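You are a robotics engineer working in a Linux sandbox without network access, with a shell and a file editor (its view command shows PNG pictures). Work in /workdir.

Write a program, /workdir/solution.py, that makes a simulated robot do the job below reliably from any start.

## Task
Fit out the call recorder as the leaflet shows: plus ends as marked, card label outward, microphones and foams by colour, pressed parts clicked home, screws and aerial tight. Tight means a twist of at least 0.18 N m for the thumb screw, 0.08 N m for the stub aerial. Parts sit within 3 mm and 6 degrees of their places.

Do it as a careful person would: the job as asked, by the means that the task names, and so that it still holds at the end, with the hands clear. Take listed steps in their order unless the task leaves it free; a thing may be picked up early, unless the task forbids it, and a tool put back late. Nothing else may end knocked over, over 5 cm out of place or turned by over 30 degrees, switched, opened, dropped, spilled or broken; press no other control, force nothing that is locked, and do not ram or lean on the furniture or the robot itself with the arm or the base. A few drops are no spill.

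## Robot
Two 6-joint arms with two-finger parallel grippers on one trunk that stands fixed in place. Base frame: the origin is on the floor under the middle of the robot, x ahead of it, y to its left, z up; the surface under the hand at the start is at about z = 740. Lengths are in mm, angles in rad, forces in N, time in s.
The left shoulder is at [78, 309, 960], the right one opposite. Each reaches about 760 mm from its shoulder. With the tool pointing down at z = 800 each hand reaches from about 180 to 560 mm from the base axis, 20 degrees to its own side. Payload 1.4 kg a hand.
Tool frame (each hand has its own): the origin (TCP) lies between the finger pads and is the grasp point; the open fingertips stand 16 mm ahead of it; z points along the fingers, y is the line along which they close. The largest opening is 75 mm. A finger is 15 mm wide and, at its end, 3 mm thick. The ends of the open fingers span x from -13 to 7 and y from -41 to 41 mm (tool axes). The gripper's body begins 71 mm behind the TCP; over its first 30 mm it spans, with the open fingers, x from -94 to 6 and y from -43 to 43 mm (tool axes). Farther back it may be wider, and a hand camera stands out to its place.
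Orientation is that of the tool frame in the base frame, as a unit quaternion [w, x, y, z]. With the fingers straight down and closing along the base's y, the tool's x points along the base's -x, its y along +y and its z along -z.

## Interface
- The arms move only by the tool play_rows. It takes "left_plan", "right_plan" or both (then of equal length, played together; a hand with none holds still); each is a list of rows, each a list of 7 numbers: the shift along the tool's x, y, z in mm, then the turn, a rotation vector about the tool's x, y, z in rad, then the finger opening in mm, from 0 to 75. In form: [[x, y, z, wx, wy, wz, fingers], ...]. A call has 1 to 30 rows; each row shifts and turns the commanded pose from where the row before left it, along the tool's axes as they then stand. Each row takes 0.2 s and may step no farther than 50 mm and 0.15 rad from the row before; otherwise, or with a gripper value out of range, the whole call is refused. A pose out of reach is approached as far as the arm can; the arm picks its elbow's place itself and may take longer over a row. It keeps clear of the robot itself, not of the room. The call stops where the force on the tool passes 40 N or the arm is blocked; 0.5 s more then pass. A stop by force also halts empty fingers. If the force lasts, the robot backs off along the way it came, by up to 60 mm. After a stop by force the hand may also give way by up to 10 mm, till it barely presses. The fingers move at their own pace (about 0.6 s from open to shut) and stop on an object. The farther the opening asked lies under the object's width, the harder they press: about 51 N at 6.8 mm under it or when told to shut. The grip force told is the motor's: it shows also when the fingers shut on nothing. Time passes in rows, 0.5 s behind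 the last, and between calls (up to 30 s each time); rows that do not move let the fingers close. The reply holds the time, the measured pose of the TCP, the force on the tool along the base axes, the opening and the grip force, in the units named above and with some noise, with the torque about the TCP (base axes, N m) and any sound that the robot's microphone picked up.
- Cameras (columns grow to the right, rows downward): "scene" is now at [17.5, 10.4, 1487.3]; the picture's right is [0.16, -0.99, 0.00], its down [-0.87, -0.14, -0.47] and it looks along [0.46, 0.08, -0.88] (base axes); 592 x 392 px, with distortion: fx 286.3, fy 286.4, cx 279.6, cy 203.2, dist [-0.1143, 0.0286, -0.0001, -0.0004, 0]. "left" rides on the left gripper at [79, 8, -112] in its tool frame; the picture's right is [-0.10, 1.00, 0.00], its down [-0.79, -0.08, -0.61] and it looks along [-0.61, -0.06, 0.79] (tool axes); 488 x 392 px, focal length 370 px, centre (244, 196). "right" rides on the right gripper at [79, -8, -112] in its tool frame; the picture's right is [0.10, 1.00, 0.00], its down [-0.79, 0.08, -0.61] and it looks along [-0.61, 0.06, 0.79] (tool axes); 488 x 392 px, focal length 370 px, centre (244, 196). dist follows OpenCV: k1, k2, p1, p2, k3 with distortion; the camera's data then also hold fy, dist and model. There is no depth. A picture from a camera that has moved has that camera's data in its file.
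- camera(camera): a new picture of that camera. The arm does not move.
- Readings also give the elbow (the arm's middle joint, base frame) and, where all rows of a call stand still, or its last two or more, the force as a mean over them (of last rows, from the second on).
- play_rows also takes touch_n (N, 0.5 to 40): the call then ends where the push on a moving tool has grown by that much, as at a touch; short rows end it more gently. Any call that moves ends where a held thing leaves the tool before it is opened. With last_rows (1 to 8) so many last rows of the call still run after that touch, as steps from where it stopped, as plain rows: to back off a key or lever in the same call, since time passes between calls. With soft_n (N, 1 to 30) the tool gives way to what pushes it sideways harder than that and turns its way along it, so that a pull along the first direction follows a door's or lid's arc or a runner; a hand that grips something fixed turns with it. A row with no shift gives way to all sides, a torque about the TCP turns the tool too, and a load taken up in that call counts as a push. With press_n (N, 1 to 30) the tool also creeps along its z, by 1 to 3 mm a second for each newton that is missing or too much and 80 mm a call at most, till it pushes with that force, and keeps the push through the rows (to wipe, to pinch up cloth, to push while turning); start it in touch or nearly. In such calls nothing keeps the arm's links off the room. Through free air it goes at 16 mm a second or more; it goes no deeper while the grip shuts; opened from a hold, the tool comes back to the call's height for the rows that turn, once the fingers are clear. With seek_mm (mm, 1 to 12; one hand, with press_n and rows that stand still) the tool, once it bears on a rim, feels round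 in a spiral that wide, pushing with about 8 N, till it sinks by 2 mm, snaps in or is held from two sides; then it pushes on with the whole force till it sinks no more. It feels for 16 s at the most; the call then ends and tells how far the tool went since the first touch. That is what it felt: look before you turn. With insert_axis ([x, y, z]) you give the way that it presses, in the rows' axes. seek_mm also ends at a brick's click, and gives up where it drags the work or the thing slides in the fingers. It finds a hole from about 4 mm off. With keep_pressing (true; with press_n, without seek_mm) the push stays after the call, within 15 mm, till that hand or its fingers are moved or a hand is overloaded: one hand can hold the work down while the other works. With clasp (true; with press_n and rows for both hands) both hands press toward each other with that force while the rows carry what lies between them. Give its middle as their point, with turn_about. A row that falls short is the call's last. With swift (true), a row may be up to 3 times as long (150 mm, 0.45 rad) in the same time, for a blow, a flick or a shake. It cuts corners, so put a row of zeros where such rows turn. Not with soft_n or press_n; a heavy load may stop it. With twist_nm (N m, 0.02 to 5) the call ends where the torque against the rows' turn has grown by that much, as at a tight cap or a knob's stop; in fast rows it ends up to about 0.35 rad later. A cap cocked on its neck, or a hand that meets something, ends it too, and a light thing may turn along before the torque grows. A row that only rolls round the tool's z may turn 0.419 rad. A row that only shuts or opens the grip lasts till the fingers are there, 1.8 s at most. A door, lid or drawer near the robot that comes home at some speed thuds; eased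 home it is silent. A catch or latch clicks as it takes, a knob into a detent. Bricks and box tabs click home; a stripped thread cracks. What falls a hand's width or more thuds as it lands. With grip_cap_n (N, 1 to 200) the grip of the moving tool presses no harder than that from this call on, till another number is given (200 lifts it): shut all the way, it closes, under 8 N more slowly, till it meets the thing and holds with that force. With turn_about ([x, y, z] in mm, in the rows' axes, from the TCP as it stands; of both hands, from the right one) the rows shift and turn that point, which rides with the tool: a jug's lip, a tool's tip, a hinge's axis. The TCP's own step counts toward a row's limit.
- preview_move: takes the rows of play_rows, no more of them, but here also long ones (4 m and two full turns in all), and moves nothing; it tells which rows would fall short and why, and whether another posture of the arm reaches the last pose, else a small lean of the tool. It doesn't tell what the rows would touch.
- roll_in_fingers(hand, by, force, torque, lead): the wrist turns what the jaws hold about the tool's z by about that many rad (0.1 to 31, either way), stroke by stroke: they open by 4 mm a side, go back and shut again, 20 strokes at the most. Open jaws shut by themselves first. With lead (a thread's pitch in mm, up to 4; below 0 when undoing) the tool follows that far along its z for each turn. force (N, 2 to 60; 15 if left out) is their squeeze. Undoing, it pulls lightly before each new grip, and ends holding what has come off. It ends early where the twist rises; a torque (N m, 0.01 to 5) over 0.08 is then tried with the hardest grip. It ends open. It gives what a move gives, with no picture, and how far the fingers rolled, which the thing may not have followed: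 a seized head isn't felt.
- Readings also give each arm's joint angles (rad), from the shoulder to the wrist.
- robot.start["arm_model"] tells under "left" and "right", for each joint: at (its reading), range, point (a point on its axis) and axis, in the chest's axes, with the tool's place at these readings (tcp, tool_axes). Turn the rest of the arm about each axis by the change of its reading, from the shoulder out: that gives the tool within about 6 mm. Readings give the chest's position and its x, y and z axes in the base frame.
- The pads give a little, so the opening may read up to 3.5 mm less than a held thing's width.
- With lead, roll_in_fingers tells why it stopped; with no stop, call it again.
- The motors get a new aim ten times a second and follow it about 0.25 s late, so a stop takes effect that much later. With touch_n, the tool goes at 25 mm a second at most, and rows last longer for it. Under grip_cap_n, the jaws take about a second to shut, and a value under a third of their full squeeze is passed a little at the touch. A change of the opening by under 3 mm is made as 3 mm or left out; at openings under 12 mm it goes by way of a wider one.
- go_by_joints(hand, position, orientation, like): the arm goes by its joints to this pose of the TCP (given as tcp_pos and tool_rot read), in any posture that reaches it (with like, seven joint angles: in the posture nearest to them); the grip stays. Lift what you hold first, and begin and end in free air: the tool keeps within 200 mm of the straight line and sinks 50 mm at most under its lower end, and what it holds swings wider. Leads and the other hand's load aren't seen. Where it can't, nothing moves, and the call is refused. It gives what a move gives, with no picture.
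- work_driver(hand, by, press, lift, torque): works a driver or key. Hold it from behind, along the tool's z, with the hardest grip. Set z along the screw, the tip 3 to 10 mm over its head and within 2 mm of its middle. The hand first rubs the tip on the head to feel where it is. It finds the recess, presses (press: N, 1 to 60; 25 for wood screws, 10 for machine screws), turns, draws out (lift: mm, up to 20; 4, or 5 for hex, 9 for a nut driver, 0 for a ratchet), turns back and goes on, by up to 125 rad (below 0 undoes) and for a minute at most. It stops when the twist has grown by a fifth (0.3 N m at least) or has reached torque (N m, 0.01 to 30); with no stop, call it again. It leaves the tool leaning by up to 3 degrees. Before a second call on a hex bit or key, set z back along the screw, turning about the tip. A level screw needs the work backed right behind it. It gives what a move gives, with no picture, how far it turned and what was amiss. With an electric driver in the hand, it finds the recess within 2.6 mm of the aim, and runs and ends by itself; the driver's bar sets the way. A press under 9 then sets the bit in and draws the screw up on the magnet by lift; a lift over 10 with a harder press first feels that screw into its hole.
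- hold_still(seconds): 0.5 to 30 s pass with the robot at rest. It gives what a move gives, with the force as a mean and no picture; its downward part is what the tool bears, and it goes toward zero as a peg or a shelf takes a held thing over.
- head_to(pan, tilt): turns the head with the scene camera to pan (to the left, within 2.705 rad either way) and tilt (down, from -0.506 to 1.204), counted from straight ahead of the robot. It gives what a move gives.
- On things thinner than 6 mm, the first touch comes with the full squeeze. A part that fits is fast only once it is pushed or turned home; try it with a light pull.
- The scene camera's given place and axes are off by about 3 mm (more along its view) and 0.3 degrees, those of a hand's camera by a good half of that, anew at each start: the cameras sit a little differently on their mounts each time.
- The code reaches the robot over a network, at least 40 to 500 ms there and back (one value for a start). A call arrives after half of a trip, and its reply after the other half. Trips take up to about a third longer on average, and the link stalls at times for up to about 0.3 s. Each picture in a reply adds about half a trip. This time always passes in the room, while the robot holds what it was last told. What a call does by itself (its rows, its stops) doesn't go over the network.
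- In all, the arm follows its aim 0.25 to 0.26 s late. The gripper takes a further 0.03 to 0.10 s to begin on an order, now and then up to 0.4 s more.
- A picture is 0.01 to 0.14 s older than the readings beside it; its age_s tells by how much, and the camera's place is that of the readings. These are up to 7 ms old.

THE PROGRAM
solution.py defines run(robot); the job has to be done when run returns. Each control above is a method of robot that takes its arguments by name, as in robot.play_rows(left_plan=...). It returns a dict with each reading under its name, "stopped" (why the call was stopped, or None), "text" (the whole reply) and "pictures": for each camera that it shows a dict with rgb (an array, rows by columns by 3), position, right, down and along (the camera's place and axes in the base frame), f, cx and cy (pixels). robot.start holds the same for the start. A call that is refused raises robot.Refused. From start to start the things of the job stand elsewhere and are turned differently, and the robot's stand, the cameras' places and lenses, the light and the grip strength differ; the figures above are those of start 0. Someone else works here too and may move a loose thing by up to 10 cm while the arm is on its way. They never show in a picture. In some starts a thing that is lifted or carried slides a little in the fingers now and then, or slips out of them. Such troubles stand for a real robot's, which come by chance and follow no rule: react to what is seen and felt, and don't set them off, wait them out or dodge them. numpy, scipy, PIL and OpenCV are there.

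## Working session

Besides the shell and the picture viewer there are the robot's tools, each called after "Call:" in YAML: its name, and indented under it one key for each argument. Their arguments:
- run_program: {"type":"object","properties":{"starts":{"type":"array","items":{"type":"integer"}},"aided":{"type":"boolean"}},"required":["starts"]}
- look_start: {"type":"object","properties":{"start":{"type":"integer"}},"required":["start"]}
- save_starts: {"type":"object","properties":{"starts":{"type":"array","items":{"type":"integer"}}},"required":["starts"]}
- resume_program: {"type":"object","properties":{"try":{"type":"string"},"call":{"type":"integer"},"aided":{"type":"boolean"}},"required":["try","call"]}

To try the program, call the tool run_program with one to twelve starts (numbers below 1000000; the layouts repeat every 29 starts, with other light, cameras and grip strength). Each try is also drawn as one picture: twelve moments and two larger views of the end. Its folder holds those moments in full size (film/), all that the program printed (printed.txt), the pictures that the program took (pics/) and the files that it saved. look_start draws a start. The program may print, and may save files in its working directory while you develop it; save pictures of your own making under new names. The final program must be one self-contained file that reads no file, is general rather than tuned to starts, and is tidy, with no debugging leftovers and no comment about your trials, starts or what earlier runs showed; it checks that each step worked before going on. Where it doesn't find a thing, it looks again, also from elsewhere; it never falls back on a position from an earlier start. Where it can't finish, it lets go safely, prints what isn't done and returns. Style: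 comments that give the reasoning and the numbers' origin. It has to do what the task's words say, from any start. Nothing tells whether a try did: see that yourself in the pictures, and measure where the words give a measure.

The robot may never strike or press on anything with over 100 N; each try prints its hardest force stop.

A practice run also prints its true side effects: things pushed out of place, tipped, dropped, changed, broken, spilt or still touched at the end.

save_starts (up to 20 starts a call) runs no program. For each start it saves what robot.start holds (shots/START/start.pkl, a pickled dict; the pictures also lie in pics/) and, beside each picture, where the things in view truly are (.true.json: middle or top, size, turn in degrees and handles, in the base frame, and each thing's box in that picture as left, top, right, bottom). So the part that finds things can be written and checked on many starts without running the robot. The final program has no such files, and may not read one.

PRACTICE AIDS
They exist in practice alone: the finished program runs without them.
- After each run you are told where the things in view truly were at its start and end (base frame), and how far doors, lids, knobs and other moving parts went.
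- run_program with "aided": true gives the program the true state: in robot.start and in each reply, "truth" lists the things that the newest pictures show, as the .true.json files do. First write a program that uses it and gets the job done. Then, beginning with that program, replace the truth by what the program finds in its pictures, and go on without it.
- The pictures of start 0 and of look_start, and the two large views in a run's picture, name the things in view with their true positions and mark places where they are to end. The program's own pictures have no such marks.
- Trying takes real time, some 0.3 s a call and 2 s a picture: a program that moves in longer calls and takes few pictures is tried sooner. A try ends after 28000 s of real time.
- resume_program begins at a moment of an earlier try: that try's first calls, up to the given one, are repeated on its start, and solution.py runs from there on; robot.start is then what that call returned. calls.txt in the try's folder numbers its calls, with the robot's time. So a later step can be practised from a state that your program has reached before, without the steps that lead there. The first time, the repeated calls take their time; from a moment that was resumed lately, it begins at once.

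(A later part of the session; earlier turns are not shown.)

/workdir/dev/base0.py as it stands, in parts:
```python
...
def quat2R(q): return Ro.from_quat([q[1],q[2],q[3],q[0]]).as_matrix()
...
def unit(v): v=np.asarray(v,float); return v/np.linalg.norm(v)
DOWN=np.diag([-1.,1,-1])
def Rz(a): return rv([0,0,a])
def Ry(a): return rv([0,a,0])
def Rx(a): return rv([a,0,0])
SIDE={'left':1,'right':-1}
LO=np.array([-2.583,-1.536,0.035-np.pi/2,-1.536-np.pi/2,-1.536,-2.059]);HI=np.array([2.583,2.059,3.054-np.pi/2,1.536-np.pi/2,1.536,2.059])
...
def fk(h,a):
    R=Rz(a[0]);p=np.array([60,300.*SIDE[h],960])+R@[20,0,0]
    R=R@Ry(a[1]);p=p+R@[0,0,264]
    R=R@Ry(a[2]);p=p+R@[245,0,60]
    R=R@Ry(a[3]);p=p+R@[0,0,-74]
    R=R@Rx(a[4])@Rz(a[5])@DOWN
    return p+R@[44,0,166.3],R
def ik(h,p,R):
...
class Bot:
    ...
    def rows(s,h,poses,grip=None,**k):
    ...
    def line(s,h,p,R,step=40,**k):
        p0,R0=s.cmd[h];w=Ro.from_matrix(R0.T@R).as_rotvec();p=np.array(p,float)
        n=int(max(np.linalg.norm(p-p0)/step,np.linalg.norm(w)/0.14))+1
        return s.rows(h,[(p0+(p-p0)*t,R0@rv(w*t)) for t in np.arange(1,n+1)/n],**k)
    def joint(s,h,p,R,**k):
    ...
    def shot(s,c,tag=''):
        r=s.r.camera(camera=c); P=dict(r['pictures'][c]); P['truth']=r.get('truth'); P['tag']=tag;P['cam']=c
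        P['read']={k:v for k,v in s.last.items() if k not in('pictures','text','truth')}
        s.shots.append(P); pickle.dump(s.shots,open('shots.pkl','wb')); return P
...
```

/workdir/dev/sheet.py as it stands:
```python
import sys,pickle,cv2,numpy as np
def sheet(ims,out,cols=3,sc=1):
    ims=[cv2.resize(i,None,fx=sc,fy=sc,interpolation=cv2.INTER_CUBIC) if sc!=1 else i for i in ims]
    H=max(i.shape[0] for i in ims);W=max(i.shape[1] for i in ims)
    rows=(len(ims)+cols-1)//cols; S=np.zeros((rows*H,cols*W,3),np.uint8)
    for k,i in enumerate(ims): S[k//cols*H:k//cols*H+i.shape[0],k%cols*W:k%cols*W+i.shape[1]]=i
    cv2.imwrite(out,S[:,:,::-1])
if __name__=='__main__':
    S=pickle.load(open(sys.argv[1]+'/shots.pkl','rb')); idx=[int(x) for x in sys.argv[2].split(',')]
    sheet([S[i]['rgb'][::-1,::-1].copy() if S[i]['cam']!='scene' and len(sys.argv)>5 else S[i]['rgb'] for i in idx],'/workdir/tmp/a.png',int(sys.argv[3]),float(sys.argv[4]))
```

View /workdir/tmp/b.png

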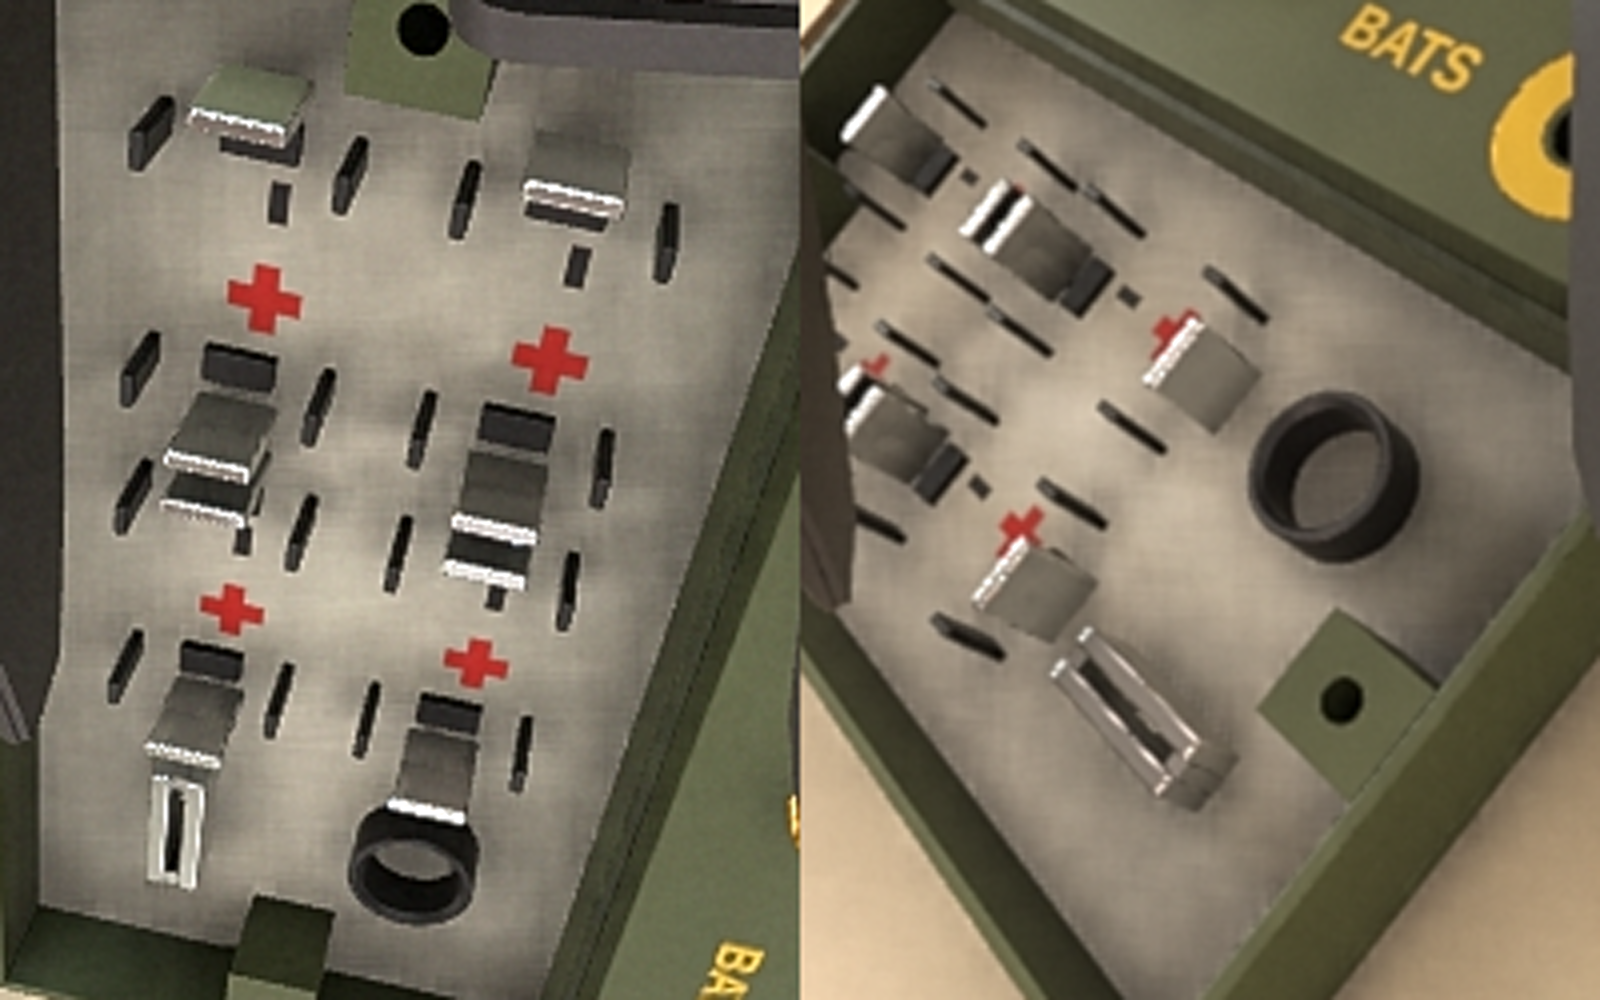

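```bash
cd /workdir; cat >> dev/base0.py <<'E'
HULL=np.array([[x,y,z] for x in(-100,10) for y in(-65,65) for z in(-71,-150)]+[[x,y,z] for x in(60,115) for y in(-35,35) for z in(-90,-145)]+[[x,y,16] for x in(-13,7) for y in(-41,41)],float)
def lowest(p,R): return (HULL@R.T+p)[:,2].min()
def safe_joint(b,h,p,R,zmin,**k):
    """joint move, raised where the hand would dip under zmin"""
    a0=ik(h,*b.cmd[h]);a1=ik(h,np.array(p,float),R)
    for up in (0,40,80,120):
        m0=ik(h,b.cmd[h][0]+[0,0,up],b.cmd[h][1]);m1=ik(h,np.array(p)+[0,0,up],R)
        if m0 is None or m1 is None: continue
        if all(lowest(*fk(h,m0+(m1-m0)*t))>zmin for t in np.linspace(0,1,12)):
            if up: b.line(h,*fk(h,m0))
            b.joint(h,*fk(h,m1),**k)
            if up: b.line(h,p,R)
            b.rows(h,[b.cmd[h]]*3)
            return True
    return False
E
cat > solution.py <<'E'
import sys; sys.path.insert(0,'/workdir/dev')
from base0 import *
def run(robot):
    b=Bot(robot); rng=np.random.default_rng(1)
    T={t['name']:t for t in robot.start['truth']}; c=np.array(T['recorder case']['centre']); Rc=Rz(np.radians(T['recorder case']['yaw']))
    park={h:(np.array([230,SIDE[h]*480.,1000]),Rz(SIDE[h]*0.8)@DOWN) for h in SIDE}
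    for h in SIDE: safe_joint(b,h,*park[h],870)
    b.shot('scene','clear')
    for h in SIDE:
        b.joint(h,[300,SIDE[h]*250,880],Rz(-SIDE[h]*0.2)@Ry(0.2)@DOWN)
        for g in (75,50,26,10,0):
            b.rows(h,[b.cmd[h]]*4,grip=g); b.shot(h,f'fing')
        b.rows(h,[b.cmd[h]]*4,grip=75)
        b.line(h,b.cmd[h][0]+[0,0,100],b.cmd[h][1])
        n=0
        while n<22:
            R=Rz(rng.uniform(-3.14,3.14))@Ry(rng.uniform(0,0.8))@Rz(rng.uniform(-3.14,3.14))@DOWN
            pc,Rm=b.mount[h]; d=R@Rm@unit([0,-0.15,1]); dist=rng.uniform(200,330)
            p=c+Rc@[rng.uniform(-50,50),rng.uniform(-20,20),0]-d*dist-R@pc
            if d[2]>-0.6 or lowest(p,R)<865: continue
            a=ik(h,p,R)
            if a is None or np.min(np.minimum(a-LO,HI-a))<0.08: continue
            if not safe_joint(b,h,p,R,860): continue
            n+=1; b.shot(h,'case')['cmd']=a
        if h=='right':
            for R in [Rz(0.8)@Ry(-0.9)@Rz(a)@DOWN for a in(-1.57,0,1.57)]+[Rz(0.8)@Rx(a)@Ry(-0.2)@DOWN for a in(-1.2,1.2)]:
                W=np.array([330,-30,1130]);p=W+R@[44,0,166]
                if ik(h,p,R) is not None and safe_joint(b,h,p,R,860): b.shot('scene','grip')
        safe_joint(b,h,*park[h],860)
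    b.shot('scene','clear')
E
```

```text
(no output)
```

Call:
run_program:
  starts: [23,15]
  aided: true

```text
start 23: the program ran to its end; ended at 259 s after 191 calls; force stops 0; side effects: none; picture: runs/007_start23/film.png
truly, at the start (base frame, mm): recorder case middle [472.0, -55.0, 764.0], turned -89.0 degrees; drier canister middle [356.0, 312.0, 749.0], turned 71.0 degrees; recorder lid middle [699.0, 265.0, 760.0], turned -4.0 degrees; recorder cell middle [477.0, 282.0, 762.0], turned -130.0 degrees; recorder cell middle [331.0, 47.0, 753.0], turned -143.0 degrees; recorder cell middle [359.0, 407.0, 753.0], turned -89.0 degrees; recorder cell middle [614.0, -24.0, 753.0], turned 94.0 degrees; memory card middle [414.0, 302.0, 765.0], turned -108.0 degrees; thumb screw middle [332.0, -301.0, 753.0], turned 131.0 degrees; thumb screw middle [372.0, -468.0, 753.0], turned -100.0 degrees; stub aerial middle [513.0, -394.0, 804.0], turned -91.0 degrees; red microphone middle [568.0, -260.0, 750.0], turned -3.0 degrees; yellow microphone middle [609.0, -323.0, 750.0], turned 107.0 degrees; red foam windshield middle [451.0, -228.0, 790.0], turned -91.0 degrees; yellow foam windshield middle [450.0, -288.0, 790.0], turned -91.0 degrees; drilled block middle [482.0, -319.0, 759.0], turned -91.0 degrees
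truly, at the end (base frame, mm): recorder case middle [472.0, -55.0, 764.0], turned -89.0 degrees; drier canister middle [356.0, 312.0, 749.0], turned 71.0 degrees; recorder lid middle [699.0, 265.0, 760.0], turned -4.0 degrees; recorder cell middle [477.0, 282.0, 762.0], turned -130.0 degrees; recorder cell middle [331.0, 47.0, 753.0], turned -143.0 degrees; recorder cell middle [359.0, 407.0, 753.0], turned -89.0 degrees; recorder cell middle [614.0, -24.0, 753.0], turned 94.0 degrees; memory card middle [414.0, 302.0, 765.0], turned -108.0 degrees; thumb screw middle [332.0, -301.0, 753.0], turned 131.0 degrees; thumb screw middle [372.0, -468.0, 753.0], turned -100.0 degrees; stub aerial middle [513.0, -394.0, 804.0], turned -91.0 degrees; red microphone middle [568.0, -260.0, 750.0], turned -3.0 degrees; yellow microphone middle [609.0, -323.0, 750.0], turned 107.0 degrees; red foam windshield middle [451.0, -228.0, 790.0], turned -91.0 degrees; yellow foam windshield middle [450.0, -288.0, 790.0], turned -91.0 degrees; drilled block middle [482.0, -319.0, 759.0], turned -91.0 degrees

start 15: the program ran to its end; ended at 270 s after 193 calls; force stops 0; side effects: none; picture: runs/007_start15/film.png
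truly, at the start (base frame, mm): recorder case middle [480.0, 72.0, 764.0], turned -91.0 degrees; drier canister middle [488.0, 245.0, 764.0], turned -168.0 degrees; recorder lid middle [687.0, 360.0, 760.0], turned -106.0 degrees; recorder cell middle [371.0, 358.0, 753.0], turned 163.0 degrees; recorder cell middle [408.0, 467.0, 753.0], turned -142.0 degrees; recorder cell middle [258.0, 95.0, 753.0], turned 77.0 degrees; recorder cell middle [623.0, 152.0, 753.0], turned -124.0 degrees; memory card middle [430.0, 393.0, 765.0], turned -90.0 degrees; thumb screw middle [337.0, -168.0, 753.0], turned -53.0 degrees; thumb screw middle [397.0, -312.0, 752.0], turned 163.0 degrees; stub aerial middle [549.0, -344.0, 804.0], turned -91.0 degrees; red microphone middle [550.0, -179.0, 790.0], turned -91.0 degrees; red foam windshield middle [487.0, -178.0, 790.0], turned -91.0 degrees; yellow foam windshield middle [486.0, -238.0, 790.0], turned -91.0 degrees; cell board middle [465.0, 315.0, 750.0], turned -90.0 degrees; drilled block middle [518.0, -269.0, 759.0], turned -91.0 degrees
truly, at the end (base frame, mm): recorder case middle [480.0, 72.0, 764.0], turned -91.0 degrees; drier canister middle [488.0, 245.0, 764.0], turned -168.0 degrees; recorder lid middle [687.0, 360.0, 760.0], turned -106.0 degrees; recorder cell middle [371.0, 358.0, 753.0], turned 163.0 degrees; recorder cell middle [408.0, 467.0, 753.0], turned -142.0 degrees; recorder cell middle [258.0, 95.0, 753.0], turned 77.0 degrees; recorder cell middle [623.0, 152.0, 753.0], turned -124.0 degrees; memory card middle [430.0, 393.0, 765.0], turned -90.0 degrees; thumb screw middle [337.0, -168.0, 753.0], turned -53.0 degrees; thumb screw middle [397.0, -312.0, 752.0], turned 163.0 degrees; stub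 aerial middle [549.0, -344.0, 804.0], turned -91.0 degrees; red microphone middle [550.0, -179.0, 790.0], turned -91.0 degrees; yellow microphone middle [610.0, -232.0, 750.0], turned -8.0 degrees; red foam windshield middle [487.0, -178.0, 790.0], turned -91.0 degrees; yellow foam windshield middle [486.0, -238.0, 790.0], turned -91.0 degrees; cell board middle [465.0, 315.0, 750.0], turned -90.0 degrees
```

```bash
cd /workdir
python3 -c "
import pickle
for r in ['007_start23','007_start15']:
    S=pickle.load(open('runs/%s/shots.pkl'%r,'rb')); print([(i,s['cam'][0],s['tag']) for i,s in enumerate(S) if s['tag']!='case'])
"; python3 - <<'E'
import sys; sys.path.insert(0,'/workdir/dev')
from sheet import *
S=pickle.load(open('/workdir/runs/007_start15/shots.pkl','rb'))
sheet([s['rgb'] for s in S if s['tag']=='grip']+[S[0]['rgb']],'/workdir/tmp/a.png',3,1.1)
E
```

```text
[(0, 's', 'clear'), (1, 'l', 'fing'), (2, 'l', 'fing'), (3, 'l', 'fing'), (4, 'l', 'fing'), (5, 'l', 'fing'), (28, 'r', 'fing'), (29, 'r', 'fing'), (30, 'r', 'fing'), (31, 'r', 'fing'), (32, 'r', 'fing'), (55, 's', 'grip'), (56, 's', 'grip'), (57, 's', 'grip'), (58, 's', 'grip'), (59, 's', 'grip'), (60, 's', 'clear')]
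[(0, 's', 'clear'), (1, 'l', 'fing'), (2, 'l', 'fing'), (3, 'l', 'fing'), (4, 'l', 'fing'), (5, 'l', 'fing'), (28, 'r', 'fing'), (29, 'r', 'fing'), (30, 'r', 'fing'), (31, 'r', 'fing'), (32, 'r', 'fing'), (55, 's', 'grip'), (56, 's', 'grip'), (57, 's', 'grip'), (58, 's', 'grip'), (59, 's', 'grip'), (60, 's', 'clear')]
```

View /workdir/tmp/a.png

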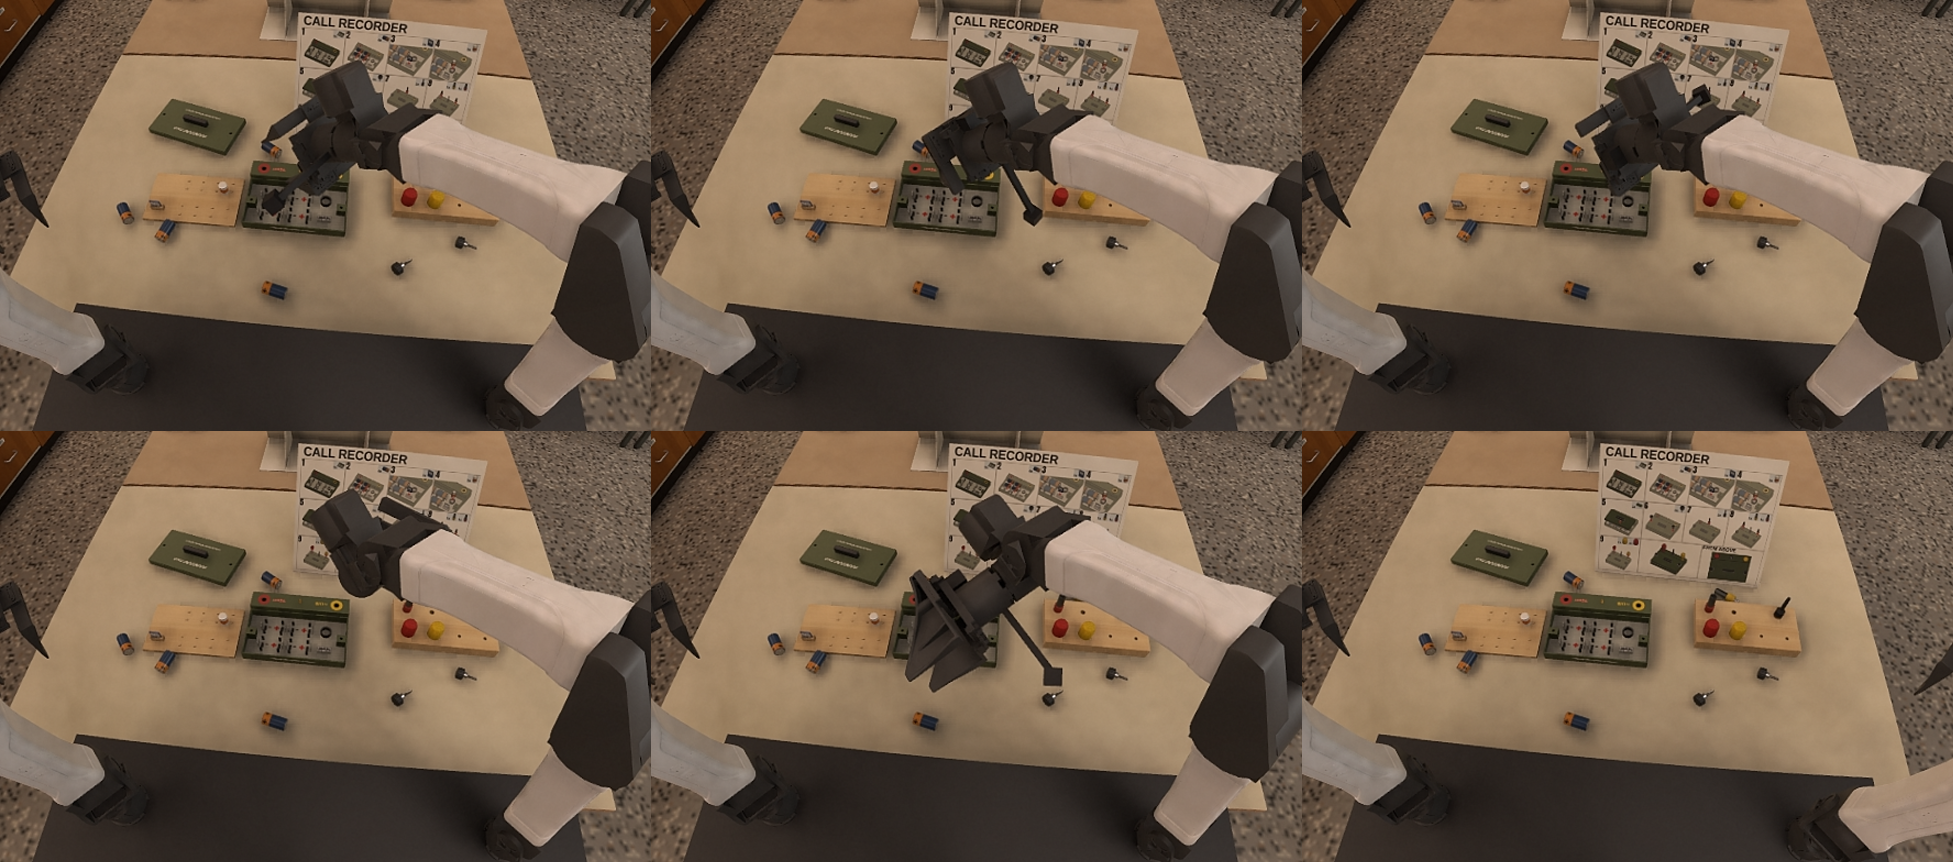

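```bash
cd /workdir; python3 - <<'E'
import sys; sys.path.insert(0,'/workdir/dev')
from sheet import *
S=pickle.load(open('/workdir/runs/007_start15/shots.pkl','rb'))
f=lambda a:(255*(a/255.)**0.55).astype(np.uint8)
print([S[i]['read']['right_grip_width'] for i in (28,29,30,31,32)])
sheet([f(S[i]['rgb'][100:]) for i in (28,29,30,32)],'/workdir/tmp/a.png',2,2)
E
```

```text
[74.9, 50.2, 25.8, 9.9, 0.0]
```

View /workdir/tmp/a.png

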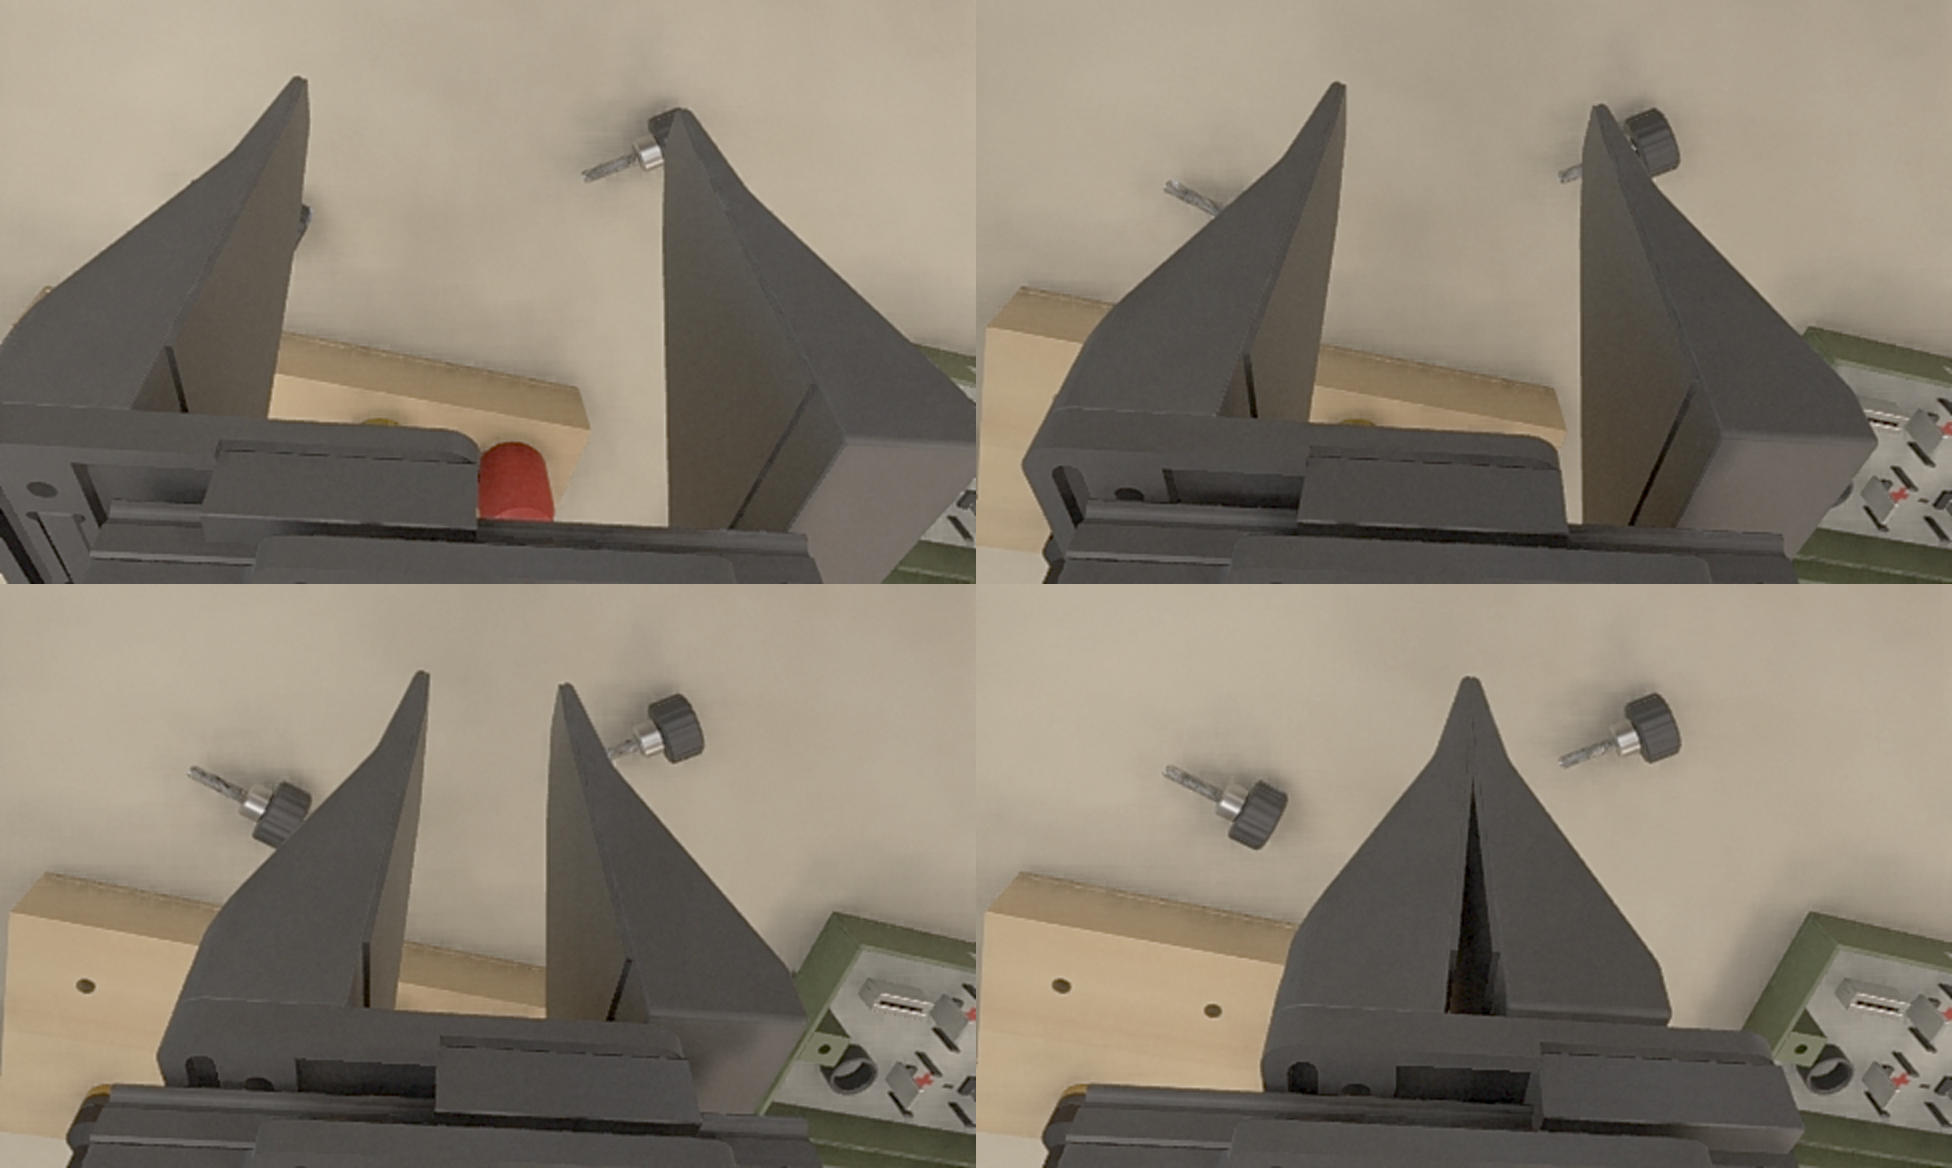

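```bash
cd /workdir; cat > tmp/tri.py <<'E'
import sys; sys.path.insert(0,'dev')
from base0 import *
from scipy.optimize import least_squares
for h in ['left','right']:
    M=[]
    for s in range(29):
        st=pickle.load(open(f'shots/{s}/start.pkl','rb'));c=st['pictures'][h];R=quat2R(st[h+'_tool_rot'])
        M.append((R.T@(c['position']-st[h+'_tcp_pos']),R.T@np.array([c['right'],c['down'],c['along']]).T))
    pc=np.mean([m[0] for m in M],0);Rm=Ro.from_matrix([m[1] for m in M]).mean().as_matrix()
    print(h,pc,np.std([m[0] for m in M],0),Rm.T.round(4).tolist(),Ro.from_matrix(Rm).as_rotvec().round(4).tolist())
G=[74.9,50.2,25.8,0]
O={'Ltip':(-1,[(299,77),(362,83),(422,87),(490,93)]),'Lknee':(-1,[(233,152),(307,158),(378,164),(460,169)]),'Lnotch':(-1,[(170,346),(271,354),(367,358),(476,368)]),
'Lbr':(-1,[None,(77,407),(185,413),(306,422)]),'Lbr2':(-1,[(478,445),(584,450),(685,453),(814,466)]),'Lbr3':(-1,[None,(47,462),(158,470),(286,478)]),
'Rtip':(1,[(681,109),(623,104),(566,99),(498,93)]),'Rknee':(1,[(748,190),(679,182),(614,181),(534,176)]),'Rin':(1,[(845,437),(743,432),(650,426),(532,418)]),'Rout':(1,[None,(899,440),(802,431),(694,428)]),'Rnotch':(1,[(813,385),(718,383),(628,376),None])}
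for n,(sg,l) in O.items():
    def res(X):
        r=[]
        for g,uv in zip(G,l):
            if uv is None: continue
            q=Rm.T@(X+[0,sg*g/2,0]-pc); r+=[369.7*q[0]/q[2]+244-uv[0]/2,369.7*q[1]/q[2]+196-uv[1]/2-100]
        return r
    s=least_squares(res,[0,0,0.]);print(n,s.x.round(1),np.abs(s.fun).max().round(1))
def plane(uv,y):
    d=Rm@[(uv[0]/2-244)/369.7,(uv[1]/2+100-196)/369.7,1];return (pc+d*(y-pc[1])/d[1]).round(1)
print([plane(u,37.45) for u in[(673,115),(665,150),(663,200),(666,350),(668,520),(735,527),(690,150),(745,255),(813,385)]])
print([plane(u,-37.45) for u in[(307,82),(310,120),(303,180),(285,320),(270,415),(188,412),(285,130),(230,225),(170,346)]])
E
python3 tmp/tri.py
```

```text
left [  78.789    7.841 -112.242] [0.577 0.57  0.2  ] [[-0.0977, 0.9952, 0.0001], [-0.7871, -0.0772, -0.612], [-0.6091, -0.0599, 0.7908]] [-0.4962, -0.5475, 1.6018]
right [  78.964   -7.57  -112.8  ] [0.613 0.53  0.186] [[0.0972, 0.9953, -0.0001], [-0.787, 0.0769, -0.6121], [-0.6092, 0.0596, 0.7908]] [-0.5335, -0.4838, 1.4157]
Ltip [ 4.9 -0.2 15.5] 0.9
Lknee [  5.6  -5.5 -12.1] 1.5
Lnotch [  5.1  -2.1 -52.9] 1.7
Lbr [  5.9 -21.2 -62.7] 1.4
Lbr2 [  8.2  35.2 -65.9] 4.7
Lbr3 [  3.9 -22.4 -68.4] 2.1
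Rtip [ 4.2  2.1 17. ] 1.4
Rknee [  4.9   8.  -10.4] 1.8
Rin [  6.2   5.1 -60.8] 3.0
Rout [  6.5  24.  -60.9] 1.1
Rnotch [  4.1   4.9 -52. ] 1.1
[array([ 3.6, 37.4, 15.2]), array([-4.1, 37.4, 13.9]), array([-11.5,  37.4,   6.5]), array([-28.6,  37.4, -18.7]), array([-46.3,  37.4, -43.2]), array([-19.5,  37.4, -58.6]), array([ 4.9, 37.4,  0.8]), array([  8.8,  37.4, -32.1]), array([ 11.8,  37.4, -57.9])]
[array([  0.1, -37.4,  22. ]), array([ -9.6, -37.4,  22.7]), array([-18.3, -37.4,  12.7]), array([-36.2, -37.4, -10.7]), array([-45.2, -37.4, -26.8]), array([ -3.1, -37.4, -56.2]), array([  1.6, -37.4,   1.5]), array([  7.7, -37.4, -32.6]), array([  9.9, -37.4, -56.6])]
```

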